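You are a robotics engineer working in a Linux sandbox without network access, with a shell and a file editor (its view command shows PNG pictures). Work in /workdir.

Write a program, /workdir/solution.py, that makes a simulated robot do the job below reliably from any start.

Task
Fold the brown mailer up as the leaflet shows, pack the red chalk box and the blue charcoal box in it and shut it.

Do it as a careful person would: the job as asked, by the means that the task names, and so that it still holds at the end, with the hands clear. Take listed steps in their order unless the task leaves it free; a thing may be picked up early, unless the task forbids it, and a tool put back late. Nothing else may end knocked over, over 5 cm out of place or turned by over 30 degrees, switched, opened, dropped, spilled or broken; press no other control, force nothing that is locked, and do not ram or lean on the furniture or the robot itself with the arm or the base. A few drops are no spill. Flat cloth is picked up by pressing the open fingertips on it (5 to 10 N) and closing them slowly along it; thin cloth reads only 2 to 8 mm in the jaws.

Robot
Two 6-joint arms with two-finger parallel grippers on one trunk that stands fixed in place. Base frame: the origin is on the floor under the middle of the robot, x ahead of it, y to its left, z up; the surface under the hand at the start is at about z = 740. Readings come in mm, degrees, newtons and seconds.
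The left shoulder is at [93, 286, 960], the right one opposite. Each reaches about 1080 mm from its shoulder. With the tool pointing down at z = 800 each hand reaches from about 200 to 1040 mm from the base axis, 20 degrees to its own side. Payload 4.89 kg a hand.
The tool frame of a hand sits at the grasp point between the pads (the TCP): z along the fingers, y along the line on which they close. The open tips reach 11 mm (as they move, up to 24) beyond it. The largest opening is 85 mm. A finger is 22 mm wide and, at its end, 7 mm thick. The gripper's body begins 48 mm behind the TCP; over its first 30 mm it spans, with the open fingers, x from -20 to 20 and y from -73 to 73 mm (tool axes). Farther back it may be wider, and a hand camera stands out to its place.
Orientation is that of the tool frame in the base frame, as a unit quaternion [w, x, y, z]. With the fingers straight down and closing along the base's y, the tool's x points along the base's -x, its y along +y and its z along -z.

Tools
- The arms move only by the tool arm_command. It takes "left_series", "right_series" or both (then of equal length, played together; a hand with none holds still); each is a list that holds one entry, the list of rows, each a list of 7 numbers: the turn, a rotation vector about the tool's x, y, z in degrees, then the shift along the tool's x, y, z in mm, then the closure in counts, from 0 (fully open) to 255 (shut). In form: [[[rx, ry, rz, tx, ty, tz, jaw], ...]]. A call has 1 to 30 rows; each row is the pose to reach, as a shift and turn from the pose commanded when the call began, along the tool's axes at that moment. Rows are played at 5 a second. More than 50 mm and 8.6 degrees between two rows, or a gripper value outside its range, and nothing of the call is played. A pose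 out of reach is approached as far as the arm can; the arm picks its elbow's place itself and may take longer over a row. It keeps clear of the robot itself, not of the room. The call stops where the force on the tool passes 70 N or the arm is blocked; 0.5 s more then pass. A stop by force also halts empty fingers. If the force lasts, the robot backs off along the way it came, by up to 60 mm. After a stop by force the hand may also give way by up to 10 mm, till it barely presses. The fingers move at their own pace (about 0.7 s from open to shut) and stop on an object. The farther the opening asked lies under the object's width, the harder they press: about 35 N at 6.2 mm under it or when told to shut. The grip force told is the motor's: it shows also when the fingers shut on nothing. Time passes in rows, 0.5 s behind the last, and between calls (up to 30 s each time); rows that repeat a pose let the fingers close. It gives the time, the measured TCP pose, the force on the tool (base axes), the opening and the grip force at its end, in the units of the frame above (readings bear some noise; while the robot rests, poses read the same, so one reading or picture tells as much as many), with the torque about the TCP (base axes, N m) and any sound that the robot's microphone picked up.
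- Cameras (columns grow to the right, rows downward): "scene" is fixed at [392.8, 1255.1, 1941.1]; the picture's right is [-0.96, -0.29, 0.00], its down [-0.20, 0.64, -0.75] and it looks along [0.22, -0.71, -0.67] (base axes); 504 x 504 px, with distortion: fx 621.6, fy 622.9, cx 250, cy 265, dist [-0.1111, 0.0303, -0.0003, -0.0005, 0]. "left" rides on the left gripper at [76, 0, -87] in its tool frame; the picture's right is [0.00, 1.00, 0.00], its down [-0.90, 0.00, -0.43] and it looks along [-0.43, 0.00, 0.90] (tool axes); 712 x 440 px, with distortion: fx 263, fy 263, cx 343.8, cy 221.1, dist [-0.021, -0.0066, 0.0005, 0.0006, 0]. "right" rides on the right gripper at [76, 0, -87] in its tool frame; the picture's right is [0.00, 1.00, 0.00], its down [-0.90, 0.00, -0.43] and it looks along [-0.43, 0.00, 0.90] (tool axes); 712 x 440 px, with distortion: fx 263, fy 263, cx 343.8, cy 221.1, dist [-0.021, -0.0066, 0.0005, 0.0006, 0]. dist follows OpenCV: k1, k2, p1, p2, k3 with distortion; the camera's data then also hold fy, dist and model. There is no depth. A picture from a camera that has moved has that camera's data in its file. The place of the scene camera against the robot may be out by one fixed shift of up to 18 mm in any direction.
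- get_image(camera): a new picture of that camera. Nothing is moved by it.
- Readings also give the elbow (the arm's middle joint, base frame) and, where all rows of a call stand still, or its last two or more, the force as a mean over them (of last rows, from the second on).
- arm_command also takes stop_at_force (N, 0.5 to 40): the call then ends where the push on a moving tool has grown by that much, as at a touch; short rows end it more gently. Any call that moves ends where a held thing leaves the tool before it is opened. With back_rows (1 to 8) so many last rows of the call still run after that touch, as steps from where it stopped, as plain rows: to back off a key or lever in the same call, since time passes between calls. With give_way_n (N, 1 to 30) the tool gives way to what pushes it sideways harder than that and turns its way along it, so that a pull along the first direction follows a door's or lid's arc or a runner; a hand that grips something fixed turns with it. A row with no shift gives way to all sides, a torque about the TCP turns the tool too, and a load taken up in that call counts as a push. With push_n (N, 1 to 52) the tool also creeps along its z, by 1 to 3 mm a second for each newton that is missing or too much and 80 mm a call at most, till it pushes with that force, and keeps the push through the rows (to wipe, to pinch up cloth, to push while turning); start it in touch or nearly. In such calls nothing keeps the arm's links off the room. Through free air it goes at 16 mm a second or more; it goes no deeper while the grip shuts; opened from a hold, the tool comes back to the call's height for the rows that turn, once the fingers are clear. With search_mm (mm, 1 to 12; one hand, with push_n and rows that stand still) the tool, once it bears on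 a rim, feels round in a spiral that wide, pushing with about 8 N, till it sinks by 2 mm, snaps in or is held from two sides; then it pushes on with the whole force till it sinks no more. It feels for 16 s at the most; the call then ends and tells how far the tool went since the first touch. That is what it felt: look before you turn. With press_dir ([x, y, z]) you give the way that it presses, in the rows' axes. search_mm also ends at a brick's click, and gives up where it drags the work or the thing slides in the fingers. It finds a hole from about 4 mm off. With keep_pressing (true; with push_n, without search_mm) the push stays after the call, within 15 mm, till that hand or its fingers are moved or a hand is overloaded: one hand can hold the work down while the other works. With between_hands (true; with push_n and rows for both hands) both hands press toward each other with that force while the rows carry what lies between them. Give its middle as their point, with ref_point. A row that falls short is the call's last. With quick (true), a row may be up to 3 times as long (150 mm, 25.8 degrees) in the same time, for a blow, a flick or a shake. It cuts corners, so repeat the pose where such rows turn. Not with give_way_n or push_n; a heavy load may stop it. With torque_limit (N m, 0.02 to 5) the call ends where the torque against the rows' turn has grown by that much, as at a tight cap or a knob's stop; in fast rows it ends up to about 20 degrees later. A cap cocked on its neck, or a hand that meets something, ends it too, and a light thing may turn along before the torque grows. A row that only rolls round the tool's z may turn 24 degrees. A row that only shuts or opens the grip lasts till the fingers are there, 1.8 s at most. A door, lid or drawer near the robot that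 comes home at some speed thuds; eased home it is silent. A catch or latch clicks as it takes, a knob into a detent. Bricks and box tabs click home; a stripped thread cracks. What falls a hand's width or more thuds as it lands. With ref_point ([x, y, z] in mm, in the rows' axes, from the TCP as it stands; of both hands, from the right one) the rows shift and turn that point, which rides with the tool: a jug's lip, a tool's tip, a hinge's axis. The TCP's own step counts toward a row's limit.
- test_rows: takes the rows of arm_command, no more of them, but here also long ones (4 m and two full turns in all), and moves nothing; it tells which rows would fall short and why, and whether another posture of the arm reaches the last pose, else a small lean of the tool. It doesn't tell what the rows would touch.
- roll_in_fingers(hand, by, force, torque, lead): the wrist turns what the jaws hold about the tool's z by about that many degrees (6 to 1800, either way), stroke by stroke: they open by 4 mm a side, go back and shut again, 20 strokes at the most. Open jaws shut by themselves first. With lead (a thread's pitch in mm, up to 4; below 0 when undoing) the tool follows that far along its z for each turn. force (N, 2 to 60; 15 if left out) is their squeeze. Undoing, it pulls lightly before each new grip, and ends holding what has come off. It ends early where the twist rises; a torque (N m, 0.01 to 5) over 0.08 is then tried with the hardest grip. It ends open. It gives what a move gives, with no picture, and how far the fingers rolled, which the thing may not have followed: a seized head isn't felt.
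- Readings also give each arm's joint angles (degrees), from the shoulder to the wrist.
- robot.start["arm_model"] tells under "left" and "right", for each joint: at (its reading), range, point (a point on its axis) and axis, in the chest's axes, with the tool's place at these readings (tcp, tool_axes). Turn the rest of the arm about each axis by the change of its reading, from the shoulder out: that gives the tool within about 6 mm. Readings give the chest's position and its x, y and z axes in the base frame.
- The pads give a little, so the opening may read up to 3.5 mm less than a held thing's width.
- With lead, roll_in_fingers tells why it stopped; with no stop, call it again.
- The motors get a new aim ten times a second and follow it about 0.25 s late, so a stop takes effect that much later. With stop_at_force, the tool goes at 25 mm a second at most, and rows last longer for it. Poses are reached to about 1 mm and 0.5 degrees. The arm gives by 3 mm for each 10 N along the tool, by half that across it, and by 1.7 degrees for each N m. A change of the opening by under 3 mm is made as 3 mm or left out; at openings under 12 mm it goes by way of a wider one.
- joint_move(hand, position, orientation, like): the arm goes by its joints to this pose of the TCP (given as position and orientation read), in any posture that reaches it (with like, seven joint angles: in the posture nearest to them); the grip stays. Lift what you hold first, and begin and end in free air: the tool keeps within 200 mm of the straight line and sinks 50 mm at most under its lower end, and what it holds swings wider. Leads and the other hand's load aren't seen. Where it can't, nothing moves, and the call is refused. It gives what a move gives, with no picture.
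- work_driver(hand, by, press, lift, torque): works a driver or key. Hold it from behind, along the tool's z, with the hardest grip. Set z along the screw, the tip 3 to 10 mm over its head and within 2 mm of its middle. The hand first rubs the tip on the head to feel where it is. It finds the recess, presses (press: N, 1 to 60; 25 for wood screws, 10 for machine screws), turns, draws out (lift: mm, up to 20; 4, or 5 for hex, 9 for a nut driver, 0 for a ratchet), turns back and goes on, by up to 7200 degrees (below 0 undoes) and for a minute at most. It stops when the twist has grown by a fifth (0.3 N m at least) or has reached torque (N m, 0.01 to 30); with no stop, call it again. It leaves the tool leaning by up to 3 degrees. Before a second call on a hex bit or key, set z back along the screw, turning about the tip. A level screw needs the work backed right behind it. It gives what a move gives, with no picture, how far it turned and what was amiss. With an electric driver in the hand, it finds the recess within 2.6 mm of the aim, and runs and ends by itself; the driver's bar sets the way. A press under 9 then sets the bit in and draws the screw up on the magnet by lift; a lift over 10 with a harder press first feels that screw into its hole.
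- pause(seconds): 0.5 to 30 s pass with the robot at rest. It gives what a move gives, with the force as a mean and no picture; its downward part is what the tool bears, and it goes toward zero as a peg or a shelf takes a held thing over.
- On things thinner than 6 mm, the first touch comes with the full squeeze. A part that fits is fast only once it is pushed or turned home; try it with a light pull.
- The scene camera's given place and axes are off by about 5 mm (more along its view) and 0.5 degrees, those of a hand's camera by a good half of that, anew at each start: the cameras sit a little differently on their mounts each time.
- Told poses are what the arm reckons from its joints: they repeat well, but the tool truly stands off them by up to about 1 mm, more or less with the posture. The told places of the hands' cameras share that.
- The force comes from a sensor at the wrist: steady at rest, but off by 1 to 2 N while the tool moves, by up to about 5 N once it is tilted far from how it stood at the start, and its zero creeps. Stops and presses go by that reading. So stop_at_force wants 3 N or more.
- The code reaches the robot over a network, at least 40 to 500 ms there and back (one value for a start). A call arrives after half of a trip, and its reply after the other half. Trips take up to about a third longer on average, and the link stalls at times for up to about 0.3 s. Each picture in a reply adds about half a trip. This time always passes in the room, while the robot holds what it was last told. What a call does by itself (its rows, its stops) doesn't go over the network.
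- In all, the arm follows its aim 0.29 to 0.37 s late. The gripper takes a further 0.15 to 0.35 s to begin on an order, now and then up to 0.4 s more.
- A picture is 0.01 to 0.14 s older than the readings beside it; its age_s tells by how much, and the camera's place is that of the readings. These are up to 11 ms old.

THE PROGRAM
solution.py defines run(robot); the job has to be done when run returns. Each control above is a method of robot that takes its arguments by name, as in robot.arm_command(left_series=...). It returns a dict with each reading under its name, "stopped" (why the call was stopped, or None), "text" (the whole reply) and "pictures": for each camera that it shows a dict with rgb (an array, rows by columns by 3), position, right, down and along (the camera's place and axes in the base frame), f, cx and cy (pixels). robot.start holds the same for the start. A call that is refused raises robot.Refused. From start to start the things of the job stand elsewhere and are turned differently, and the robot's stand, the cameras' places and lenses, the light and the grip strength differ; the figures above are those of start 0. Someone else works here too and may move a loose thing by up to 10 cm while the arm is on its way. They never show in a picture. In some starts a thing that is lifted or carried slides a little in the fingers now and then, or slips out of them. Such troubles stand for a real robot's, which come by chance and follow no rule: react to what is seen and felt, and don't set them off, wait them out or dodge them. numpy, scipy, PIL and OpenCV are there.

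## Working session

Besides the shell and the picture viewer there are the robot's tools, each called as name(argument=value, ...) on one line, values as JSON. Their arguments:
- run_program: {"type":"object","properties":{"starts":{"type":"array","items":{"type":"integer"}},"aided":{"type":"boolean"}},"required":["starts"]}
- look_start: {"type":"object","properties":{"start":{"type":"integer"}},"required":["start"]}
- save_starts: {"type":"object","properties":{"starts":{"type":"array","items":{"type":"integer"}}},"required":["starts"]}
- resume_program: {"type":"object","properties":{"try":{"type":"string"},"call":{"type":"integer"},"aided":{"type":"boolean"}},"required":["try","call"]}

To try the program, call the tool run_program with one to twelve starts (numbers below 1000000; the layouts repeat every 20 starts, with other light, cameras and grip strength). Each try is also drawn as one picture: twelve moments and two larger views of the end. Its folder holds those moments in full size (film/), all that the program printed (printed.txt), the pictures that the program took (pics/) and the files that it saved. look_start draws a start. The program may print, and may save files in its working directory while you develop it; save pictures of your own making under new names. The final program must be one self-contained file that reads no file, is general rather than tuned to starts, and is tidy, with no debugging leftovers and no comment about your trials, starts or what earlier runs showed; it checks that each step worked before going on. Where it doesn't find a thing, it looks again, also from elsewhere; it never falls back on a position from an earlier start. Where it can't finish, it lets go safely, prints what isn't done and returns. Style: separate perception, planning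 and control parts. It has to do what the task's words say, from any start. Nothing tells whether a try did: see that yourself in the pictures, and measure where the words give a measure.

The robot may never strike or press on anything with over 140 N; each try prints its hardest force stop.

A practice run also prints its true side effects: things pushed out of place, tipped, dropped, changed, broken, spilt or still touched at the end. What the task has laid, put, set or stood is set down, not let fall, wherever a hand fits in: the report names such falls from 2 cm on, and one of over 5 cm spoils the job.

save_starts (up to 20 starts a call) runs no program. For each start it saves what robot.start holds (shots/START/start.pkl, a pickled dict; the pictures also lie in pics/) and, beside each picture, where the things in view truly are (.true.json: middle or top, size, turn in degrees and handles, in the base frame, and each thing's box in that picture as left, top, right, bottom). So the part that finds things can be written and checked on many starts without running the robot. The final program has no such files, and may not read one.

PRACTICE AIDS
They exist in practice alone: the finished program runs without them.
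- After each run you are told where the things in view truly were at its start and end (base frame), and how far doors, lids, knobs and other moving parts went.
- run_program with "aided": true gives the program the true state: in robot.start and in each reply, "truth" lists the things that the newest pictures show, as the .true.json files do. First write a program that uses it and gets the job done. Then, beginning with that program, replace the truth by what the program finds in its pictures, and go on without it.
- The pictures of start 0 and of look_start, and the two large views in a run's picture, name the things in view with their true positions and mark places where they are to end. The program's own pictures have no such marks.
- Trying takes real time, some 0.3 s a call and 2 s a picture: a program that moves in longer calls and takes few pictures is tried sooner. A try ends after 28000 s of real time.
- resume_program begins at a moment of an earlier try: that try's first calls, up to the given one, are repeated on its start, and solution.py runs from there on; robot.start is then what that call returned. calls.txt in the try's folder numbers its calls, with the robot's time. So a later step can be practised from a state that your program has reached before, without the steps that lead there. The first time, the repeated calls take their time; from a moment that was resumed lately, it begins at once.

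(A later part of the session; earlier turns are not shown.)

run_program(starts=[33,34,36,17])

```text
start 33: the program ran to its end; ended at 795 s after 319 calls; force stops 0; side effects: none; picture: runs/045_start33/film.png
truly, at the start (base frame, mm): brown mailer middle [767.0, -56.0, 741.0], turned -45.0 degrees; red chalk box middle [734.0, -270.0, 748.0], turned 34.0 degrees; brown mailer inside top [770.0, -53.0, 743.0], turned -45.0 degrees; blue charcoal box middle [765.0, 255.0, 748.0], turned 123.0 degrees; brown mailer left inner wall middle [640.0, 73.0, 741.0], turned to -0.0 degrees (shut 90.0, open 0.0); brown mailer front wall middle [710.0, -112.0, 741.0], turned to 0.0 degrees (shut 90.0, open 0.0); brown mailer left wall top middle [662.0, 51.0, 741.0], turned to -0.0 degrees (shut 90.0, open 0.0); brown mailer left back ear middle [748.0, 76.0, 741.0], turned to 0.0 degrees (shut 90.0, open 0.0); brown mailer left lid wing middle [812.0, 126.0, 741.0], turned to 0.0 degrees (shut 90.0, open 0.0); brown mailer left front ear middle [635.0, -35.0, 741.0], turned to -0.0 degrees (shut 90.0, open 0.0); brown mailer left outer wall middle [685.0, 28.0, 741.0], turned to -0.0 degrees (shut 90.0, open 0.0); brown mailer right front ear middle [786.0, -188.0, 741.0], turned to -0.0 degrees (shut 90.0, open 0.0); brown mailer right outer wall middle [850.0, -140.0, 741.0], turned to -0.0 degrees (shut 90.0, open 0.0); brown mailer right wall top middle [872.0, -163.0, 741.0], turned to -0.0 degrees (shut 90.0, open 0.0); brown mailer back wall middle [825.0, 1.0, 741.0], turned to -0.0 degrees (shut 90.0, open 0.0); brown mailer lid middle [881.0, 56.0, 741.0], turned to -0.0 degrees (shut 90.0, open 0.0)
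truly, at the end (base frame, mm): brown mailer middle [673.0, -1.0, 741.0], turned -90.0 degrees; red chalk box middle [663.0, -8.0, 751.0], turned 90.0 degrees; brown mailer inside top [677.0, -1.0, 743.0], turned -90.0 degrees; blue charcoal box middle [705.0, 4.0, 751.0], turned 89.0 degrees; brown mailer right wall top middle [673.0, -86.0, 800.0], turned to 89.1 degrees (shut 90.0, open 0.0); brown mailer left wall top middle [674.0, 85.0, 800.0], turned to 89.9 degrees (shut 90.0, open 0.0); brown mailer right outer wall middle [673.0, -89.0, 771.0], turned to 89.5 degrees (shut 90.0, open 0.0); brown mailer left outer wall middle [674.0, 88.0, 771.0], turned to 89.5 degrees (shut 90.0, open 0.0); brown mailer right lid wing middle [674.0, -76.0, 777.0], turned to 95.5 degrees (shut 90.0, open 0.0); brown mailer left lid wing middle [675.0, 75.0, 777.0], turned to 93.7 degrees (shut 90.0, open 0.0); brown mailer right inner wall middle [673.0, -82.0, 771.0], turned to 90.2 degrees (shut 90.0, open 0.0); brown mailer left inner wall middle [674.0, 81.0, 771.0], turned to 89.4 degrees (shut 90.0, open 0.0); brown mailer lid middle [674.0, -1.0, 798.0], turned to 90.7 degrees (shut 90.0, open 0.0); brown mailer tuck flap middle [624.0, 0.0, 771.0], turned to 88.9 degrees (shut 90.0, open 0.0); brown mailer front wall middle [621.0, 0.0, 770.0], turned to 89.2 degrees (shut 90.0, open 0.0); brown mailer back wall middle [724.0, -1.0, 771.0], turned to 91.2 degrees (shut 90.0, open 0.0)
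truly, parts that move: brown mailer left inner wall turns from 90 (shut) to 0 (open) degrees: -0 at the start, -0 to 109.3 on the way, 89.4 at the end; brown mailer front wall turns from 90 (shut) to 0 (open) degrees: 0 at the start, -0.3 to 146.6 on the way, 89.2 at the end; brown mailer left wall top turns from 90 (shut) to 0 (open) degrees: -0 at the start, -0 to 98 on the way, 89.9 at the end; brown mailer left back ear turns from 90 (shut) to 0 (open) degrees: 0 at the start, -26.1 to 148.8 on the way, 89.4 at the end; brown mailer left lid wing turns from 90 (shut) to 0 (open) degrees: 0 at the start, 0 to 163.1 on the way, 93.7 at the end; brown mailer left front ear turns from 90 (shut) to 0 (open) degrees: -0 at the start, -27.9 to 144 on the way, 89.4 at the end; brown mailer left outer wall turns from 90 (shut) to 0 (open) degrees: -0 at the start, -0 to 90.4 on the way, 89.5 at the end; brown mailer right front ear turns from 90 (shut) to 0 (open) degrees: -0 at the start, -27.9 to 150.5 on the way, 89.4 at the end
The mailer is folded, packed and shut.

start 34: the program ran to its end; ended at 769 s after 288 calls; force stops 0; side effects: none; picture: runs/045_start34/film.png
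truly, at the start (base frame, mm): brown mailer middle [781.0, 103.0, 741.0], turned -64.0 degrees; red chalk box middle [838.0, -239.0, 748.0], turned -107.0 degrees; brown mailer inside top [784.0, 105.0, 743.0], turned -64.0 degrees; blue charcoal box middle [729.0, 366.0, 748.0], turned 21.0 degrees; brown mailer left inner wall middle [702.0, 267.0, 741.0], turned to -0.0 degrees (shut 90.0, open 0.0); brown mailer left wall top middle [716.0, 238.0, 741.0], turned to -0.0 degrees (shut 90.0, open 0.0); brown mailer left outer wall middle [730.0, 209.0, 741.0], turned to -0.0 degrees (shut 90.0, open 0.0); brown mailer left front ear middle [663.0, 166.0, 741.0], turned to -0.0 degrees (shut 90.0, open 0.0); brown mailer left back ear middle [805.0, 235.0, 741.0], turned to 0.0 degrees (shut 90.0, open 0.0); brown mailer left lid wing middle [882.0, 261.0, 741.0], turned to 0.0 degrees (shut 90.0, open 0.0); brown mailer front wall middle [708.0, 69.0, 741.0], turned to 0.0 degrees (shut 90.0, open 0.0); brown mailer back wall middle [853.0, 138.0, 741.0], turned to -0.0 degrees (shut 90.0, open 0.0); brown mailer right front ear middle [756.0, -28.0, 741.0], turned to -0.0 degrees (shut 90.0, open 0.0); brown mailer lid middle [924.0, 173.0, 741.0], turned to -0.0 degrees (shut 90.0, open 0.0); brown mailer tuck flap middle [992.0, 205.0, 741.0], turned to -0.0 degrees (shut 90.0, open 0.0); brown mailer right outer wall middle [832.0, -2.0, 741.0], turned to -0.0 degrees (shut 90.0, open 0.0)
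truly, at the end (base frame, mm): brown mailer middle [674.0, 0.0, 741.0], turned -90.0 degrees; red chalk box middle [663.0, -13.0, 751.0], turned -90.0 degrees; brown mailer inside top [678.0, 0.0, 743.0], turned -90.0 degrees; blue charcoal box middle [706.0, 4.0, 751.0], turned -90.0 degrees; brown mailer right wall top middle [674.0, -85.0, 799.0], turned to 91.1 degrees (shut 90.0, open 0.0); brown mailer left wall top middle [674.0, 85.0, 800.0], turned to 90.2 degrees (shut 90.0, open 0.0); brown mailer right outer wall middle [674.0, -89.0, 771.0], turned to 89.5 degrees (shut 90.0, open 0.0); brown mailer left outer wall middle [674.0, 88.0, 771.0], turned to 89.5 degrees (shut 90.0, open 0.0); brown mailer right lid wing middle [675.0, -75.0, 777.0], turned to 95.5 degrees (shut 90.0, open 0.0); brown mailer right inner wall middle [674.0, -82.0, 771.0], turned to 88.2 degrees (shut 90.0, open 0.0); brown mailer left lid wing middle [675.0, 75.0, 777.0], turned to 95.6 degrees (shut 90.0, open 0.0); brown mailer left inner wall middle [674.0, 81.0, 771.0], turned to 89.1 degrees (shut 90.0, open 0.0); brown mailer lid middle [675.0, 0.0, 798.0], turned to 91.0 degrees (shut 90.0, open 0.0); brown mailer front wall middle [622.0, 0.0, 770.0], turned to 89.2 degrees (shut 90.0, open 0.0); brown mailer tuck flap middle [625.0, 0.0, 770.0], turned to 88.6 degrees (shut 90.0, open 0.0); brown mailer back wall middle [725.0, 0.0, 771.0], turned to 91.2 degrees (shut 90.0, open 0.0)
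truly, parts that move: brown mailer left inner wall turns from 90 (shut) to 0 (open) degrees: -0 at the start, -0 to 109.6 on the way, 89.1 at the end; brown mailer left wall top turns from 90 (shut) to 0 (open) degrees: -0 at the start, -0 to 99.4 on the way, 90.2 at the end; brown mailer left outer wall turns from 90 (shut) to 0 (open) degrees: -0 at the start, -0 to 90.4 on the way, 89.5 at the end; brown mailer left front ear turns from 90 (shut) to 0 (open) degrees: -0 at the start, -22 to 143.8 on the way, 89.4 at the end; brown mailer left back ear turns from 90 (shut) to 0 (open) degrees: 0 at the start, -25.4 to 147.7 on the way, 89.4 at the end; brown mailer left lid wing turns from 90 (shut) to 0 (open) degrees: 0 at the start, 0 to 165.6 on the way, 95.6 at the end; brown mailer front wall turns from 90 (shut) to 0 (open) degrees: 0 at the start, -0.4 to 144.3 on the way, 89.2 at the end; brown mailer back wall turns from 90 (shut) to 0 (open) degrees: -0 at the start, -0.2 to 145.6 on the way, 91.2 at the end
The mailer is folded, packed and shut.

start 36: the program ran to its end; ended at 764 s after 287 calls; force stops 0; side effects: none; picture: runs/045_start36/film.png
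truly, at the start (base frame, mm): brown mailer middle [770.0, 127.0, 741.0], turned -118.0 degrees; red chalk box middle [809.0, -260.0, 748.0], turned -110.0 degrees; brown mailer inside top [774.0, 125.0, 743.0], turned -118.0 degrees; blue charcoal box middle [861.0, 383.0, 748.0], turned 2.0 degrees; brown mailer right inner wall middle [686.0, -34.0, 741.0], turned to -0.0 degrees (shut 90.0, open 0.0); brown mailer right wall top middle [701.0, -6.0, 741.0], turned to -0.0 degrees (shut 90.0, open 0.0); brown mailer right outer wall middle [716.0, 23.0, 741.0], turned to -0.0 degrees (shut 90.0, open 0.0); brown mailer front wall middle [699.0, 164.0, 741.0], turned to 0.0 degrees (shut 90.0, open 0.0); brown mailer right back ear middle [791.0, -5.0, 741.0], turned to 0.0 degrees (shut 90.0, open 0.0); brown mailer right front ear middle [651.0, 69.0, 741.0], turned to -0.0 degrees (shut 90.0, open 0.0); brown mailer left front ear middle [750.0, 259.0, 741.0], turned to -0.0 degrees (shut 90.0, open 0.0); brown mailer right lid wing middle [867.0, -34.0, 741.0], turned to 0.0 degrees (shut 90.0, open 0.0)
truly, at the end (base frame, mm): brown mailer middle [723.0, 0.0, 741.0], turned -90.0 degrees; red chalk box middle [714.0, -9.0, 751.0], turned -91.0 degrees; brown mailer inside top [727.0, 0.0, 743.0], turned -90.0 degrees; blue charcoal box middle [755.0, 3.0, 751.0], turned -90.0 degrees; brown mailer right wall top middle [723.0, -86.0, 799.0], turned to 90.5 degrees (shut 90.0, open 0.0); brown mailer left wall top middle [724.0, 85.0, 799.0], turned to 92.0 degrees (shut 90.0, open 0.0); brown mailer right outer wall middle [723.0, -89.0, 771.0], turned to 89.5 degrees (shut 90.0, open 0.0); brown mailer left outer wall middle [724.0, 88.0, 771.0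], turned to 89.5 degrees (shut 90.0, open 0.0); brown mailer right lid wing middle [724.0, -75.0, 776.0], turned to 96.3 degrees (shut 90.0, open 0.0); brown mailer right inner wall middle [723.0, -82.0, 771.0], turned to 88.8 degrees (shut 90.0, open 0.0); brown mailer left lid wing middle [725.0, 74.0, 776.0], turned to 96.7 degrees (shut 90.0, open 0.0); brown mailer left inner wall middle [724.0, 81.0, 771.0], turned to 87.2 degrees (shut 90.0, open 0.0); brown mailer lid middle [724.0, 0.0, 797.0], turned to 91.2 degrees (shut 90.0, open 0.0); brown mailer front wall middle [672.0, 0.0, 770.0], turned to 89.3 degrees (shut 90.0, open 0.0); brown mailer tuck flap middle [675.0, 0.0, 770.0], turned to 88.4 degrees (shut 90.0, open 0.0); brown mailer back wall middle [774.0, -1.0, 771.0], turned to 91.2 degrees (shut 90.0, open 0.0)
truly, parts that move: brown mailer right inner wall turns from 90 (shut) to 0 (open) degrees: -0 at the start, -0 to 110.9 on the way, 88.8 at the end; brown mailer right wall top turns from 90 (shut) to 0 (open) degrees: -0 at the start, -0 to 94.9 on the way, 90.5 at the end; brown mailer right outer wall turns from 90 (shut) to 0 (open) degrees: -0 at the start, -0 to 90.5 on the way, 89.5 at the end; brown mailer front wall turns from 90 (shut) to 0 (open) degrees: 0 at the start, -0.7 to 146.6 on the way, 89.3 at the end; brown mailer right back ear turns from 90 (shut) to 0 (open) degrees: 0 at the start, -25.3 to 145.2 on the way, 89.4 at the end; brown mailer right front ear turns from 90 (shut) to 0 (open) degrees: -0 at the start, -27.9 to 150.6 on the way, 89.4 at the end; brown mailer left front ear turns from 90 (shut) to 0 (open) degrees: -0 at the start, -27.9 to 152.8 on the way, 89.4 at the end; brown mailer right lid wing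 turns from 90 (shut) to 0 (open) degrees: 0 at the start, 0 to 166.8 on the way, 96.3 at the end
The mailer is folded, packed and shut.

start 17: the program ran to its end; ended at 724 s after 289 calls; force stops 0; side effects: none; picture: runs/045_start17/film.png
truly, at the start (base frame, mm): brown mailer middle [745.0, 8.0, 741.0], turned -112.0 degrees; red chalk box middle [780.0, -219.0, 748.0], turned -174.0 degrees; brown mailer inside top [749.0, 7.0, 743.0], turned -112.0 degrees; blue charcoal box middle [802.0, 440.0, 748.0], turned 47.0 degrees; brown mailer right front ear middle [632.0, -63.0, 741.0], turned to -0.0 degrees (shut 90.0, open 0.0); brown mailer right inner wall middle [678.0, -160.0, 741.0], turned to -0.0 degrees (shut 90.0, open 0.0); brown mailer right wall top middle [690.0, -131.0, 741.0], turned to -0.0 degrees (shut 90.0, open 0.0); brown mailer right outer wall middle [702.0, -101.0, 741.0], turned to -0.0 degrees (shut 90.0, open 0.0); brown mailer front wall middle [670.0, 38.0, 741.0], turned to 0.0 degrees (shut 90.0, open 0.0); brown mailer right back ear middle [779.0, -121.0, 741.0], turned to 0.0 degrees (shut 90.0, open 0.0); brown mailer left inner wall middle [812.0, 176.0, 741.0], turned to -0.0 degrees (shut 90.0, open 0.0); brown mailer left front ear middle [711.0, 137.0, 741.0], turned to -0.0 degrees (shut 90.0, open 0.0); brown mailer left wall top middle [800.0, 147.0, 741.0], turned to -0.0 degrees (shut 90.0, open 0.0); brown mailer left outer wall middle [788.0, 117.0, 741.0], turned to -0.0 degrees (shut 90.0, open 0.0); brown mailer back wall middle [820.0, -22.0, 741.0], turned to -0.0 degrees (shut 90.0, open 0.0); brown mailer right lid wing middle [857.0, -142.0, 741.0], turned to 0.0 degrees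 (shut 90.0, open 0.0)
truly, at the end (base frame, mm): brown mailer middle [674.0, 0.0, 741.0], turned -90.0 degrees; red chalk box middle [662.0, -7.0, 751.0], turned -91.0 degrees; brown mailer inside top [678.0, 0.0, 743.0], turned -90.0 degrees; blue charcoal box middle [706.0, 4.0, 751.0], turned 90.0 degrees; brown mailer left wall top middle [674.0, 85.0, 800.0], turned to 89.9 degrees (shut 90.0, open 0.0); brown mailer right wall top middle [674.0, -85.0, 800.0], turned to 85.5 degrees (shut 90.0, open 0.0); brown mailer left outer wall middle [674.0, 88.0, 771.0], turned to 89.5 degrees (shut 90.0, open 0.0); brown mailer right outer wall middle [674.0, -89.0, 771.0], turned to 89.5 degrees (shut 90.0, open 0.0); brown mailer left lid wing middle [675.0, 75.0, 776.0], turned to 94.6 degrees (shut 90.0, open 0.0); brown mailer left inner wall middle [674.0, 81.0, 771.0], turned to 89.4 degrees (shut 90.0, open 0.0); brown mailer right inner wall middle [674.0, -82.0, 772.0], turned to 93.7 degrees (shut 90.0, open 0.0); brown mailer right lid wing middle [675.0, -76.0, 776.0], turned to 94.7 degrees (shut 90.0, open 0.0); brown mailer lid middle [674.0, 0.0, 797.0], turned to 91.1 degrees (shut 90.0, open 0.0); brown mailer front wall middle [622.0, 0.0, 770.0], turned to 89.2 degrees (shut 90.0, open 0.0); brown mailer tuck flap middle [625.0, 0.0, 770.0], turned to 88.4 degrees (shut 90.0, open 0.0); brown mailer back wall middle [725.0, 0.0, 771.0], turned to 91.2 degrees (shut 90.0, open 0.0)
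truly, parts that move: brown mailer right front ear turns from 90 (shut) to 0 (open) degrees: -0 at the start, -27.9 to 147 on the way, 89.4 at the end; brown mailer right inner wall turns from 90 (shut) to 0 (open) degrees: -0 at the start, -0 to 113.5 on the way, 93.7 at the end; brown mailer right wall top turns from 90 (shut) to 0 (open) degrees: -0 at the start, -0 to 89.6 on the way, 85.5 at the end; brown mailer right outer wall turns from 90 (shut) to 0 (open) degrees: -0 at the start, -0 to 90.5 on the way, 89.5 at the end; brown mailer front wall turns from 90 (shut) to 0 (open) degrees: 0 at the start, -0.5 to 146.9 on the way, 89.2 at the end; brown mailer right back ear turns from 90 (shut) to 0 (open) degrees: 0 at the start, -22.7 to 142.6 on the way, 89.5 at the end; brown mailer left inner wall turns from 90 (shut) to 0 (open) degrees: -0 at the start, -0 to 109.9 on the way, 89.4 at the end; brown mailer left front ear turns from 90 (shut) to 0 (open) degrees: -0 at the start, -27.9 to 145.9 on the way, 89.4 at the end
The mailer is folded, packed and shut.
```

View /workdir/runs/045_start17/film.png

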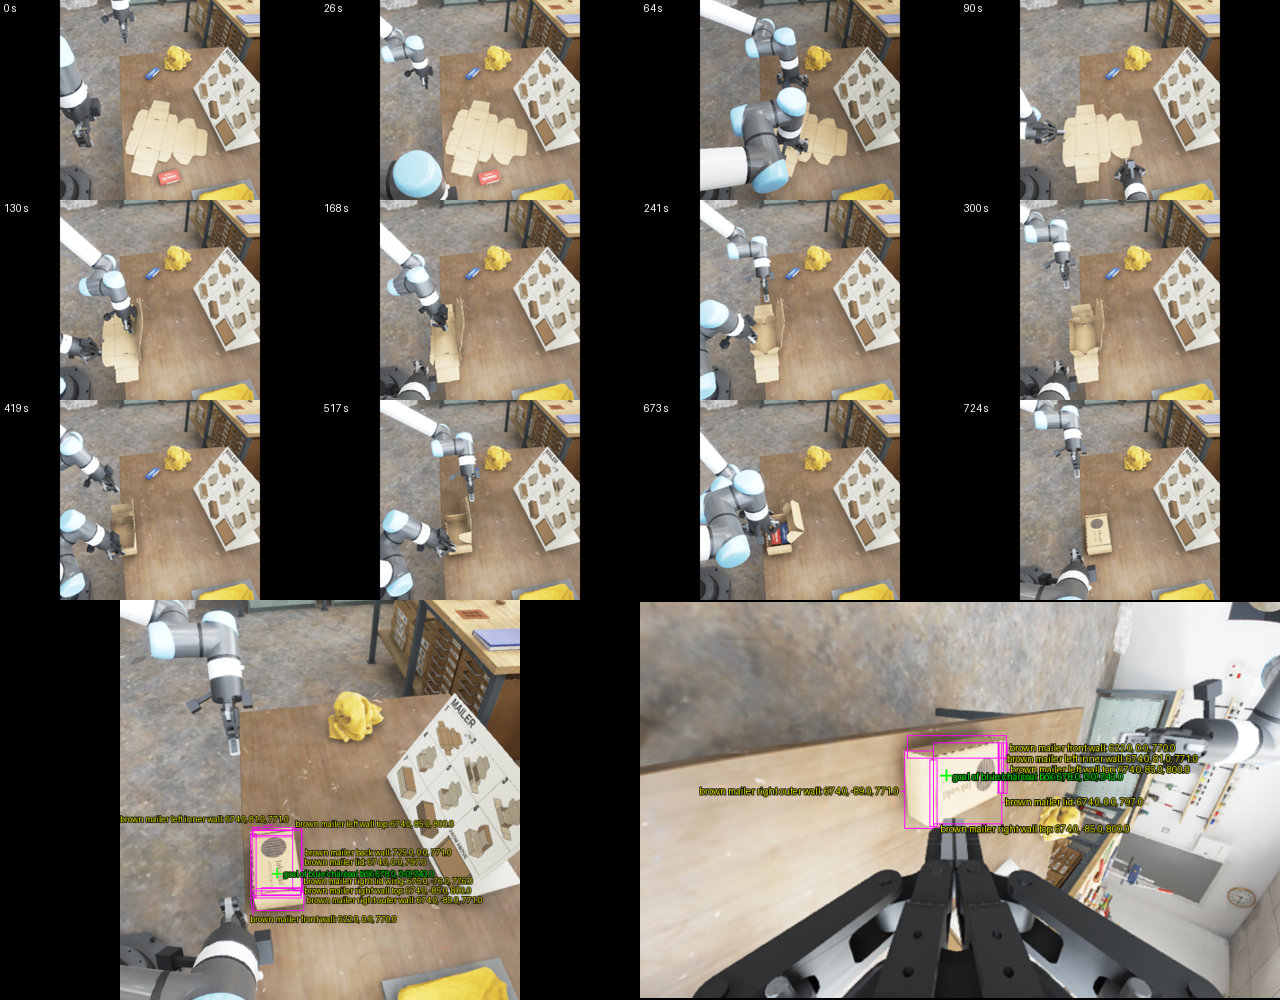

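```bash
cd /workdir
cp solution.py tmp/solution_045.py
```

```text
(no output)
```

```bash
cd /workdir && cmp solution.py mailer.py && cmp solution.py tmp/solution_045.py && wc -l solution.py && ls runs | tail -5
```

```text
1508 solution.py
044_start15
045_start17
045_start33
045_start34
045_start36
```

run_program(starts=[18,19,20,21,22,23])

```text
start 18: the program ran to its end; ended at 99 s after 43 calls; force stops 1, the hardest at 109 N; side effects: none; picture: runs/046_start18/film.png
truly, at the start (base frame, mm): brown mailer middle [748.0, 42.0, 741.0], turned -118.0 degrees; red chalk box middle [719.0, -236.0, 748.0], turned 135.0 degrees; brown mailer inside top [752.0, 40.0, 743.0], turned -118.0 degrees; blue charcoal box middle [838.0, 366.0, 748.0], turned -156.0 degrees; brown mailer left front ear middle [729.0, 174.0, 741.0], turned to -0.0 degrees (shut 90.0, open 0.0); brown mailer right inner wall middle [663.0, -119.0, 741.0], turned to -0.0 degrees (shut 90.0, open 0.0); brown mailer right wall top middle [678.0, -91.0, 741.0], turned to -0.0 degrees (shut 90.0, open 0.0); brown mailer right front ear middle [628.0, -16.0, 741.0], turned to -0.0 degrees (shut 90.0, open 0.0); brown mailer right outer wall middle [693.0, -62.0, 741.0], turned to -0.0 degrees (shut 90.0, open 0.0); brown mailer left inner wall middle [833.0, 202.0, 741.0], turned to -0.0 degrees (shut 90.0, open 0.0); brown mailer left wall top middle [819.0, 174.0, 741.0], turned to -0.0 degrees (shut 90.0, open 0.0); brown mailer front wall middle [677.0, 79.0, 741.0], turned to 0.0 degrees (shut 90.0, open 0.0); brown mailer left outer wall middle [803.0, 145.0, 741.0], turned to -0.0 degrees (shut 90.0, open 0.0); brown mailer right back ear middle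 [768.0, -90.0, 741.0], turned to 0.0 degrees (shut 90.0, open 0.0); brown mailer left back ear middle [868.0, 99.0, 741.0], turned to 0.0 degrees (shut 90.0, open 0.0); brown mailer right lid wing middle [843.0, -120.0, 741.0], turned to 0.0 degrees (shut 90.0, open 0.0)
truly, at the end (base frame, mm): brown mailer middle [599.0, 1.0, 742.0], turned -95.0 degrees; red chalk box middle [695.0, -369.0, 748.0], turned 0.0 degrees; brown mailer inside top [603.0, 0.0, 743.0], turned -95.0 degrees; blue charcoal box middle [838.0, 366.0, 748.0], turned -156.0 degrees; brown mailer left wall top middle [614.0, 150.0, 742.0], turned to -0.1 degrees (shut 90.0, open 0.0); brown mailer left outer wall middle [611.0, 118.0, 742.0], turned to 0.0 degrees (shut 90.0, open 0.0); brown mailer left inner wall middle [617.0, 181.0, 742.0], turned to 0.2 degrees (shut 90.0, open 0.0); brown mailer right wall top middle [585.0, -149.0, 742.0], turned to 1.0 degrees (shut 90.0, open 0.0); brown mailer right outer wall middle [588.0, -116.0, 742.0], turned to 0.1 degrees (shut 90.0, open 0.0); brown mailer right inner wall middle [582.0, -180.0, 743.0], turned to 1.0 degrees (shut 90.0, open 0.0); brown mailer right back ear middle [668.0, -114.0, 742.0], turned to -0.1 degrees (shut 90.0, open 0.0); brown mailer left front ear middle [531.0, 115.0, 741.0], turned to -1.5 degrees (shut 90.0, open 0.0); brown mailer left back ear middle [688.0, 100.0, 742.0], turned to 1.3 degrees (shut 90.0, open 0.0); brown mailer right front ear middle [510.0, -99.0, 741.0], turned to -0.0 degrees (shut 90.0, open 0.0); brown mailer right lid wing middle [749.0, -112.0, 742.0], turned to 0.6 degrees (shut 90.0, open 0.0); brown mailer back wall middle [680.0, -7.0, 742.0], turned to -0.3 degrees (shut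 90.0, open 0.0)
truly, parts that move: brown mailer left front ear turns from 90 (shut) to 0 (open) degrees: -0 at the start, -4.9 to -0 on the way, -1.5 at the end; brown mailer right inner wall turns from 90 (shut) to 0 (open) degrees: -0 at the start, -0 to 1 on the way, 1 at the end; brown mailer right wall top turns from 90 (shut) to 0 (open) degrees: -0 at the start, -0 to 1 on the way, 1 at the end; brown mailer right front ear turns from 90 (shut) to 0 (open) degrees: -0 at the start, -0 to -0 on the way, -0 at the end; brown mailer right outer wall turns from 90 (shut) to 0 (open) degrees: -0 at the start, -0 to 0.1 on the way, 0.1 at the end; brown mailer left inner wall turns from 90 (shut) to 0 (open) degrees: -0 at the start, -0 to 0.2 on the way, 0.2 at the end; brown mailer left wall top turns from 90 (shut) to 0 (open) degrees: -0 at the start, -0.1 to -0 on the way, -0.1 at the end; brown mailer front wall turns from 90 (shut) to 0 (open) degrees: 0 at the start, 0 to 0 on the way, -0 at the end
Stopped: an arm was stopped (stopped in row 5 (left hand): the force on the tool passed its limit at 109 N (the readings are from after the stop); the commanded pose is now the measured one). Not done: bring the blank to the edge, fold the back wall up, fold the front wall up, fold the ears in, fold the side walls up, roll the inner walls down, fold the lid's wings, fold the tuck flap, pack the blue charcoal box, pack the red chalk box, shut the lid.

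start 19: the program ran to its end; ended at 758 s after 290 calls; force stops 0; side effects: none; picture: runs/046_start19/film.png
truly, at the start (base frame, mm): brown mailer middle [779.0, 46.0, 741.0], turned -116.0 degrees; red chalk box middle [775.0, -193.0, 748.0], turned 160.0 degrees; brown mailer inside top [783.0, 44.0, 743.0], turned -116.0 degrees; blue charcoal box middle [768.0, 370.0, 748.0], turned 32.0 degrees; brown mailer right inner wall middle [699.0, -116.0, 741.0], turned to -0.0 degrees (shut 90.0, open 0.0); brown mailer left front ear middle [756.0, 178.0, 741.0], turned to -0.0 degrees (shut 90.0, open 0.0); brown mailer right wall top middle [713.0, -88.0, 741.0], turned to -0.0 degrees (shut 90.0, open 0.0); brown mailer left inner wall middle [859.0, 209.0, 741.0], turned to -0.0 degrees (shut 90.0, open 0.0); brown mailer left wall top middle [845.0, 181.0, 741.0], turned to -0.0 degrees (shut 90.0, open 0.0); brown mailer right outer wall middle [727.0, -59.0, 741.0], turned to -0.0 degrees (shut 90.0, open 0.0); brown mailer right back ear middle [802.0, -85.0, 741.0], turned to 0.0 degrees (shut 90.0, open 0.0); brown mailer left outer wall middle [831.0, 152.0, 741.0], turned to -0.0 degrees (shut 90.0, open 0.0); brown mailer front wall middle [707.0, 82.0, 741.0], turned to 0.0 degrees (shut 90.0, open 0.0); brown mailer right lid wing middle [879.0, -112.0, 741.0], turned to 0.0 degrees (shut 90.0, open 0.0); brown mailer right front ear middle [661.0, -15.0, 741.0], turned to -0.0 degrees (shut 90.0, open 0.0); brown mailer left back ear middle [897.0, 108.0, 741.0], turned to 0.0 degrees (shut 90.0, open 0.0)
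truly, at the end (base frame, mm): brown mailer middle [673.0, 0.0, 741.0], turned -90.0 degrees; red chalk box middle [664.0, -12.0, 751.0], turned -91.0 degrees; brown mailer inside top [677.0, 0.0, 743.0], turned -90.0 degrees; blue charcoal box middle [705.0, 6.0, 751.0], turned -90.0 degrees; brown mailer left wall top middle [674.0, 85.0, 800.0], turned to 90.2 degrees (shut 90.0, open 0.0); brown mailer right wall top middle [673.0, -86.0, 800.0], turned to 89.3 degrees (shut 90.0, open 0.0); brown mailer left outer wall middle [674.0, 88.0, 771.0], turned to 89.5 degrees (shut 90.0, open 0.0); brown mailer right outer wall middle [673.0, -89.0, 771.0], turned to 89.5 degrees (shut 90.0, open 0.0); brown mailer left inner wall middle [674.0, 81.0, 771.0], turned to 89.1 degrees (shut 90.0, open 0.0); brown mailer left lid wing middle [674.0, 74.0, 776.0], turned to 96.6 degrees (shut 90.0, open 0.0); brown mailer right lid wing middle [674.0, -75.0, 776.0], turned to 95.4 degrees (shut 90.0, open 0.0); brown mailer right inner wall middle [673.0, -82.0, 771.0], turned to 90.0 degrees (shut 90.0, open 0.0); brown mailer lid middle [674.0, 0.0, 797.0], turned to 91.1 degrees (shut 90.0, open 0.0); brown mailer front wall middle [621.0, 0.0, 770.0], turned to 89.2 degrees (shut 90.0, open 0.0); brown mailer tuck flap middle [624.0, 0.0, 770.0], turned to 88.4 degrees (shut 90.0, open 0.0); brown mailer back wall middle [724.0, 0.0, 771.0], turned to 91.2 degrees (shut 90.0, open 0.0)
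truly, parts that move: brown mailer right inner wall turns from 90 (shut) to 0 (open) degrees: -0 at the start, -0 to 110.7 on the way, 90 at the end; brown mailer left front ear turns from 90 (shut) to 0 (open) degrees: -0 at the start, -27.9 to 147.6 on the way, 89.4 at the end; brown mailer right wall top turns from 90 (shut) to 0 (open) degrees: -0 at the start, -0 to 93.6 on the way, 89.3 at the end; brown mailer left inner wall turns from 90 (shut) to 0 (open) degrees: -0 at the start, -0 to 108.9 on the way, 89.1 at the end; brown mailer left wall top turns from 90 (shut) to 0 (open) degrees: -0 at the start, -0 to 99.4 on the way, 90.2 at the end; brown mailer right outer wall turns from 90 (shut) to 0 (open) degrees: -0 at the start, -0 to 90.4 on the way, 89.5 at the end; brown mailer right back ear turns from 90 (shut) to 0 (open) degrees: 0 at the start, -21.7 to 145.3 on the way, 89.4 at the end; brown mailer left outer wall turns from 90 (shut) to 0 (open) degrees: -0 at the start, -0 to 90.4 on the way, 89.5 at the end
The mailer is folded, packed and shut.

start 20: the program ran to its end; ended at 823 s after 296 calls; force stops 0; side effects: none; picture: runs/046_start20/film.png
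truly, at the start (base frame, mm): brown mailer middle [731.0, 98.0, 741.0], turned -54.0 degrees; red chalk box middle [733.0, -222.0, 748.0], turned -27.0 degrees; brown mailer inside top [734.0, 101.0, 743.0], turned -54.0 degrees; blue charcoal box middle [741.0, 369.0, 748.0], turned -87.0 degrees; brown mailer left inner wall middle [625.0, 245.0, 741.0], turned to -0.0 degrees (shut 90.0, open 0.0); brown mailer left wall top middle [643.0, 220.0, 741.0], turned to -0.0 degrees (shut 90.0, open 0.0); brown mailer left outer wall middle [662.0, 193.0, 741.0], turned to -0.0 degrees (shut 90.0, open 0.0); brown mailer left front ear middle [604.0, 139.0, 741.0], turned to -0.0 degrees (shut 90.0, open 0.0); brown mailer right front ear middle [731.0, -35.0, 741.0], turned to -0.0 degrees (shut 90.0, open 0.0); brown mailer left back ear middle [732.0, 232.0, 741.0], turned to 0.0 degrees (shut 90.0, open 0.0); brown mailer right inner wall middle [838.0, -48.0, 741.0], turned to -0.0 degrees (shut 90.0, open 0.0); brown mailer right wall top middle [819.0, -23.0, 741.0], turned to -0.0 degrees (shut 90.0, open 0.0); brown mailer right outer wall middle [800.0, 3.0, 741.0], turned to -0.0 degrees (shut 90.0, open 0.0); brown mailer front wall middle [666.0, 51.0, 741.0], turned to 0.0 degrees (shut 90.0, open 0.0); brown mailer left lid wing middle [803.0, 272.0, 741.0], turned to 0.0 degrees (shut 90.0, open 0.0); brown mailer back wall middle [796.0, 146.0, 741.0], turned to -0.0 degrees (shut 90.0, open 0.0)
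truly, at the end (base frame, mm): brown mailer middle [675.0, 0.0, 741.0], turned -90.0 degrees; red chalk box middle [664.0, -9.0, 751.0], turned 90.0 degrees; brown mailer inside top [679.0, 0.0, 743.0], turned -90.0 degrees; blue charcoal box middle [707.0, 6.0, 751.0], turned -90.0 degrees; brown mailer right wall top middle [674.0, -85.0, 799.0], turned to 91.2 degrees (shut 90.0, open 0.0); brown mailer left wall top middle [675.0, 85.0, 799.0], turned to 90.7 degrees (shut 90.0, open 0.0); brown mailer right outer wall middle [674.0, -88.0, 771.0], turned to 89.5 degrees (shut 90.0, open 0.0); brown mailer left outer wall middle [675.0, 89.0, 771.0], turned to 89.5 degrees (shut 90.0, open 0.0); brown mailer right lid wing middle [675.0, -76.0, 776.0], turned to 91.3 degrees (shut 90.0, open 0.0); brown mailer left lid wing middle [676.0, 76.0, 776.0], turned to 92.0 degrees (shut 90.0, open 0.0); brown mailer right inner wall middle [674.0, -81.0, 771.0], turned to 88.1 degrees (shut 90.0, open 0.0); brown mailer left inner wall middle [675.0, 81.0, 771.0], turned to 88.6 degrees (shut 90.0, open 0.0); brown mailer lid middle [675.0, 0.0, 798.0], turned to 91.1 degrees (shut 90.0, open 0.0); brown mailer front wall middle [623.0, 0.0, 770.0], turned to 89.3 degrees (shut 90.0, open 0.0); brown mailer tuck flap middle [626.0, 0.0, 770.0], turned to 88.4 degrees (shut 90.0, open 0.0); brown mailer back wall middle [726.0, 0.0, 771.0], turned to 91.2 degrees (shut 90.0, open 0.0)
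truly, parts that move: brown mailer left inner wall turns from 90 (shut) to 0 (open) degrees: -0 at the start, -0 to 109.5 on the way, 88.6 at the end; brown mailer left wall top turns from 90 (shut) to 0 (open) degrees: -0 at the start, -0 to 99.3 on the way, 90.7 at the end; brown mailer left outer wall turns from 90 (shut) to 0 (open) degrees: -0 at the start, -0 to 90.4 on the way, 89.5 at the end; brown mailer left front ear turns from 90 (shut) to 0 (open) degrees: -0 at the start, -22.7 to 149.9 on the way, 89.4 at the end; brown mailer right front ear turns from 90 (shut) to 0 (open) degrees: -0 at the start, -22.7 to 147.9 on the way, 89.4 at the end; brown mailer left back ear turns from 90 (shut) to 0 (open) degrees: 0 at the start, -22.5 to 144.2 on the way, 89.4 at the end; brown mailer right inner wall turns from 90 (shut) to 0 (open) degrees: -0 at the start, -0 to 110.9 on the way, 88.1 at the end; brown mailer right wall top turns from 90 (shut) to 0 (open) degrees: -0 at the start, -0 to 94.8 on the way, 91.2 at the end
The mailer is folded, packed and shut.

start 21: the program ran to its end; ended at 583 s after 215 calls; force stops 0; side effects: none; picture: runs/046_start21/film.png
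truly, at the start (base frame, mm): brown mailer middle [764.0, -29.0, 741.0], turned 2.0 degrees; red chalk box middle [774.0, -286.0, 748.0], turned -113.0 degrees; brown mailer inside top [764.0, -25.0, 743.0], turned 2.0 degrees; blue charcoal box middle [804.0, 297.0, 748.0], turned 180.0 degrees; brown mailer left front ear middle [659.0, -112.0, 741.0], turned to -0.0 degrees (shut 90.0, open 0.0); brown mailer left inner wall middle [583.0, -35.0, 741.0], turned to -0.0 degrees (shut 90.0, open 0.0); brown mailer left wall top middle [614.0, -34.0, 741.0], turned to -0.0 degrees (shut 90.0, open 0.0); brown mailer left outer wall middle [647.0, -33.0, 741.0], turned to -0.0 degrees (shut 90.0, open 0.0); brown mailer front wall middle [767.0, -109.0, 741.0], turned to 0.0 degrees (shut 90.0, open 0.0); brown mailer left lid wing middle [661.0, 127.0, 741.0], turned to 0.0 degrees (shut 90.0, open 0.0); brown mailer left back ear middle [654.0, 46.0, 741.0], turned to 0.0 degrees (shut 90.0, open 0.0); brown mailer right front ear middle [874.0, -105.0, 741.0], turned to -0.0 degrees (shut 90.0, open 0.0); brown mailer tuck flap middle [757.0, 205.0, 741.0], turned to -0.0 degrees (shut 90.0, open 0.0); brown mailer back wall middle [762.0, 51.0, 741.0], turned to -0.0 degrees (shut 90.0, open 0.0); brown mailer lid middle [759.0, 130.0, 741.0], turned to -0.0 degrees (shut 90.0, open 0.0); brown mailer right outer wall middle [882.0, -26.0, 741.0], turned to -0.0 degrees (shut 90.0, open 0.0)
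truly, at the end (base frame, mm): brown mailer middle [671.0, 0.0, 741.0], turned -88.0 degrees; red chalk box middle [700.0, -370.0, 748.0], turned 180.0 degrees; brown mailer inside top [675.0, 0.0, 743.0], turned -88.0 degrees; blue charcoal box middle [804.0, 297.0, 748.0], turned 180.0 degrees; brown mailer right lid wing middle [693.0, -75.0, 844.0], turned to 94.8 degrees (shut 90.0, open 0.0); brown mailer tuck flap middle [695.0, 1.0, 922.0], turned to -0.0 degrees (shut 90.0, open 0.0); brown mailer right wall top middle [673.0, -85.0, 800.0], turned to 89.8 degrees (shut 90.0, open 0.0); brown mailer lid middle [711.0, 1.0, 848.0], turned to 11.5 degrees (shut 90.0, open 0.0); brown mailer right front ear middle [644.0, -86.0, 769.0], turned to 89.4 degrees (shut 90.0, open 0.0); brown mailer right inner wall middle [673.0, -81.0, 771.0], turned to 89.5 degrees (shut 90.0, open 0.0); brown mailer right outer wall middle [674.0, -89.0, 771.0], turned to 89.5 degrees (shut 90.0, open 0.0); brown mailer right back ear middle [702.0, -84.0, 769.0], turned to 89.4 degrees (shut 90.0, open 0.0); brown mailer front wall middle [619.0, -2.0, 770.0], turned to 89.7 degrees (shut 90.0, open 0.0); brown mailer back wall middle [722.0, 1.0, 771.0], turned to 90.7 degrees (shut 90.0, open 0.0); brown mailer left lid wing middle [709.0, 99.0, 849.0], turned to -0.2 degrees (shut 90.0, open 0.0); brown mailer left wall top middle [669.0, 85.0, 799.0], turned to 92.2 degrees (shut 90.0, open 0.0)
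truly, parts that move: brown mailer left front ear turns from 90 (shut) to 0 (open) degrees: -0 at the start, -27.5 to 146 on the way, 89.4 at the end; brown mailer left inner wall turns from 90 (shut) to 0 (open) degrees: -0 at the start, -0 to 109.7 on the way, 87.1 at the end; brown mailer left wall top turns from 90 (shut) to 0 (open) degrees: -0 at the start, -0 to 99.3 on the way, 92.2 at the end; brown mailer left outer wall turns from 90 (shut) to 0 (open) degrees: -0 at the start, -0.1 to 90.4 on the way, 89.5 at the end; brown mailer front wall turns from 90 (shut) to 0 (open) degrees: 0 at the start, -0.4 to 146.3 on the way, 89.7 at the end; brown mailer left lid wing turns from 90 (shut) to 0 (open) degrees: 0 at the start, -0.2 to 1.4 on the way, -0.2 at the end; brown mailer left back ear turns from 90 (shut) to 0 (open) degrees: 0 at the start, -24.5 to 148.9 on the way, 89.5 at the end; brown mailer right front ear turns from 90 (shut) to 0 (open) degrees: -0 at the start, -27.5 to 148.6 on the way, 89.4 at the end
Stopped: could not grip the tuck flap. Not done: fold the tuck flap, pack the blue charcoal box, pack the red chalk box, shut the lid.

start 22: the program ran to its end; ended at 808 s after 288 calls; force stops 0; side effects: none; picture: runs/046_start22/film.png
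truly, at the start (base frame, mm): brown mailer middle [784.0, -66.0, 741.0], turned -141.0 degrees; red chalk box middle [733.0, -330.0, 748.0], turned -158.0 degrees; brown mailer inside top [786.0, -69.0, 743.0], turned -141.0 degrees; blue charcoal box middle [832.0, 363.0, 748.0], turned 141.0 degrees; brown mailer right inner wall middle [642.0, -179.0, 741.0], turned to 0.0 degrees (shut 90.0, open 0.0); brown mailer right wall top middle [667.0, -159.0, 741.0], turned to -0.0 degrees (shut 90.0, open 0.0); brown mailer right back ear middle [749.0, -195.0, 741.0], turned to 0.0 degrees (shut 90.0, open 0.0); brown mailer right lid wing middle [807.0, -252.0, 741.0], turned to 0.0 degrees (shut 90.0, open 0.0); brown mailer right outer wall middle [692.0, -139.0, 741.0], turned to -0.0 degrees (shut 90.0, open 0.0); brown mailer right front ear middle [651.0, -71.0, 741.0], turned to -0.0 degrees (shut 90.0, open 0.0); brown mailer front wall middle [734.0, -3.0, 741.0], turned to 0.0 degrees (shut 90.0, open 0.0); brown mailer back wall middle [834.0, -129.0, 741.0], turned to -0.0 degrees (shut 90.0, open 0.0); brown mailer lid middle [883.0, -191.0, 741.0], turned to -0.0 degrees (shut 90.0, open 0.0); brown mailer tuck flap middle [930.0, -249.0, 741.0], turned to -0.0 degrees (shut 90.0, open 0.0); brown mailer left front ear middle [819.0, 63.0, 741.0], turned to -0.0 degrees (shut 90.0, open 0.0)
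truly, at the end (base frame, mm): brown mailer middle [674.0, 0.0, 741.0], turned -90.0 degrees; red chalk box middle [663.0, -14.0, 751.0], turned -91.0 degrees; brown mailer inside top [678.0, 0.0, 743.0], turned -90.0 degrees; blue charcoal box middle [706.0, 6.0, 751.0], turned 90.0 degrees; brown mailer right wall top middle [674.0, -86.0, 799.0], turned to 91.4 degrees (shut 90.0, open 0.0); brown mailer left wall top middle [675.0, 85.0, 800.0], turned to 90.2 degrees (shut 90.0, open 0.0); brown mailer right outer wall middle [674.0, -89.0, 771.0], turned to 89.5 degrees (shut 90.0, open 0.0); brown mailer left outer wall middle [675.0, 88.0, 771.0], turned to 89.5 degrees (shut 90.0, open 0.0); brown mailer right lid wing middle [675.0, -76.0, 778.0], turned to 94.7 degrees (shut 90.0, open 0.0); brown mailer left lid wing middle [675.0, 75.0, 778.0], turned to 94.7 degrees (shut 90.0, open 0.0); brown mailer right inner wall middle [674.0, -82.0, 771.0], turned to 87.9 degrees (shut 90.0, open 0.0); brown mailer left inner wall middle [675.0, 81.0, 771.0], turned to 89.1 degrees (shut 90.0, open 0.0); brown mailer lid middle [675.0, 0.0, 799.0], turned to 89.8 degrees (shut 90.0, open 0.0); brown mailer tuck flap middle [625.0, 0.0, 772.0], turned to 89.8 degrees (shut 90.0, open 0.0); brown mailer front wall middle [622.0, 0.0, 770.0], turned to 89.2 degrees (shut 90.0, open 0.0); brown mailer back wall middle [725.0, -1.0, 771.0], turned to 91.2 degrees (shut 90.0, open 0.0)
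truly, parts that move: brown mailer right inner wall turns from 90 (shut) to 0 (open) degrees: 0 at the start, 0 to 109.9 on the way, 87.9 at the end; brown mailer right wall top turns from 90 (shut) to 0 (open) degrees: -0 at the start, -0 to 95 on the way, 91.4 at the end; brown mailer right back ear turns from 90 (shut) to 0 (open) degrees: 0 at the start, -22.9 to 146.8 on the way, 89.5 at the end; brown mailer right lid wing turns from 90 (shut) to 0 (open) degrees: 0 at the start, 0 to 163.5 on the way, 94.7 at the end; brown mailer right outer wall turns from 90 (shut) to 0 (open) degrees: -0 at the start, -0 to 90.5 on the way, 89.5 at the end; brown mailer right front ear turns from 90 (shut) to 0 (open) degrees: -0 at the start, -26.9 to 148.2 on the way, 89.4 at the end; brown mailer front wall turns from 90 (shut) to 0 (open) degrees: 0 at the start, -0.5 to 146.1 on the way, 89.2 at the end; brown mailer back wall turns from 90 (shut) to 0 (open) degrees: -0 at the start, -0.2 to 144.6 on the way, 91.2 at the end
The mailer is folded, packed and shut.

start 23: the program ran to its end; ended at 781 s after 292 calls; force stops 0; side effects: none; picture: runs/046_start23/film.png
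truly, at the start (base frame, mm): brown mailer middle [742.0, -72.0, 741.0], turned -116.0 degrees; red chalk box middle [788.0, -306.0, 748.0], turned 3.0 degrees; brown mailer inside top [746.0, -74.0, 743.0], turned -116.0 degrees; blue charcoal box middle [840.0, 301.0, 748.0], turned 121.0 degrees; brown mailer right inner wall middle [663.0, -235.0, 741.0], turned to -0.0 degrees (shut 90.0, open 0.0); brown mailer right wall top middle [677.0, -207.0, 741.0], turned to -0.0 degrees (shut 90.0, open 0.0); brown mailer right outer wall middle [691.0, -178.0, 741.0], turned to -0.0 degrees (shut 90.0, open 0.0); brown mailer right front ear middle [624.0, -134.0, 741.0], turned to -0.0 degrees (shut 90.0, open 0.0); brown mailer right back ear middle [767.0, -203.0, 741.0], turned to 0.0 degrees (shut 90.0, open 0.0); brown mailer front wall middle [670.0, -37.0, 741.0], turned to 0.0 degrees (shut 90.0, open 0.0); brown mailer left front ear middle [718.0, 59.0, 741.0], turned to -0.0 degrees (shut 90.0, open 0.0); brown mailer right lid wing middle [843.0, -230.0, 741.0], turned to 0.0 degrees (shut 90.0, open 0.0); brown mailer back wall middle [815.0, -107.0, 741.0], turned to -0.0 degrees (shut 90.0, open 0.0); brown mailer lid middle [886.0, -142.0, 741.0], turned to -0.0 degrees (shut 90.0, open 0.0)
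truly, at the end (base frame, mm): brown mailer middle [675.0, 0.0, 741.0], turned -90.0 degrees; red chalk box middle [664.0, -13.0, 751.0], turned 89.0 degrees; brown mailer inside top [679.0, 0.0, 743.0], turned -90.0 degrees; blue charcoal box middle [706.0, 3.0, 751.0], turned 90.0 degrees; brown mailer right wall top middle [674.0, -85.0, 799.0], turned to 91.2 degrees (shut 90.0, open 0.0); brown mailer left wall top middle [675.0, 85.0, 800.0], turned to 90.3 degrees (shut 90.0, open 0.0); brown mailer right outer wall middle [674.0, -89.0, 771.0], turned to 89.5 degrees (shut 90.0, open 0.0); brown mailer left outer wall middle [675.0, 88.0, 771.0], turned to 89.5 degrees (shut 90.0, open 0.0); brown mailer right lid wing middle [675.0, -75.0, 777.0], turned to 96.0 degrees (shut 90.0, open 0.0); brown mailer right inner wall middle [674.0, -81.0, 771.0], turned to 88.1 degrees (shut 90.0, open 0.0); brown mailer left lid wing middle [676.0, 76.0, 777.0], turned to 93.6 degrees (shut 90.0, open 0.0); brown mailer left inner wall middle [675.0, 81.0, 771.0], turned to 89.0 degrees (shut 90.0, open 0.0); brown mailer lid middle [675.0, 0.0, 798.0], turned to 90.9 degrees (shut 90.0, open 0.0); brown mailer front wall middle [623.0, 0.0, 770.0], turned to 89.2 degrees (shut 90.0, open 0.0); brown mailer tuck flap middle [626.0, 0.0, 770.0], turned to 88.7 degrees (shut 90.0, open 0.0); brown mailer back wall middle [725.0, 0.0, 771.0], turned to 91.2 degrees (shut 90.0, open 0.0)
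truly, parts that move: brown mailer right inner wall turns from 90 (shut) to 0 (open) degrees: -0 at the start, -0 to 111.1 on the way, 88.1 at the end; brown mailer right wall top turns from 90 (shut) to 0 (open) degrees: -0 at the start, -0 to 95.2 on the way, 91.2 at the end; brown mailer right outer wall turns from 90 (shut) to 0 (open) degrees: -0 at the start, -0 to 90.4 on the way, 89.5 at the end; brown mailer right front ear turns from 90 (shut) to 0 (open) degrees: -0 at the start, -27.9 to 148.4 on the way, 89.4 at the end; brown mailer right back ear turns from 90 (shut) to 0 (open) degrees: 0 at the start, -23.5 to 144 on the way, 89.5 at the end; brown mailer front wall turns from 90 (shut) to 0 (open) degrees: 0 at the start, -0.5 to 146.9 on the way, 89.2 at the end; brown mailer left front ear turns from 90 (shut) to 0 (open) degrees: -0 at the start, -27.9 to 150.4 on the way, 89.4 at the end; brown mailer right lid wing turns from 90 (shut) to 0 (open) degrees: 0 at the start, 0 to 166.9 on the way, 96 at the end
The mailer is folded, packed and shut.
```

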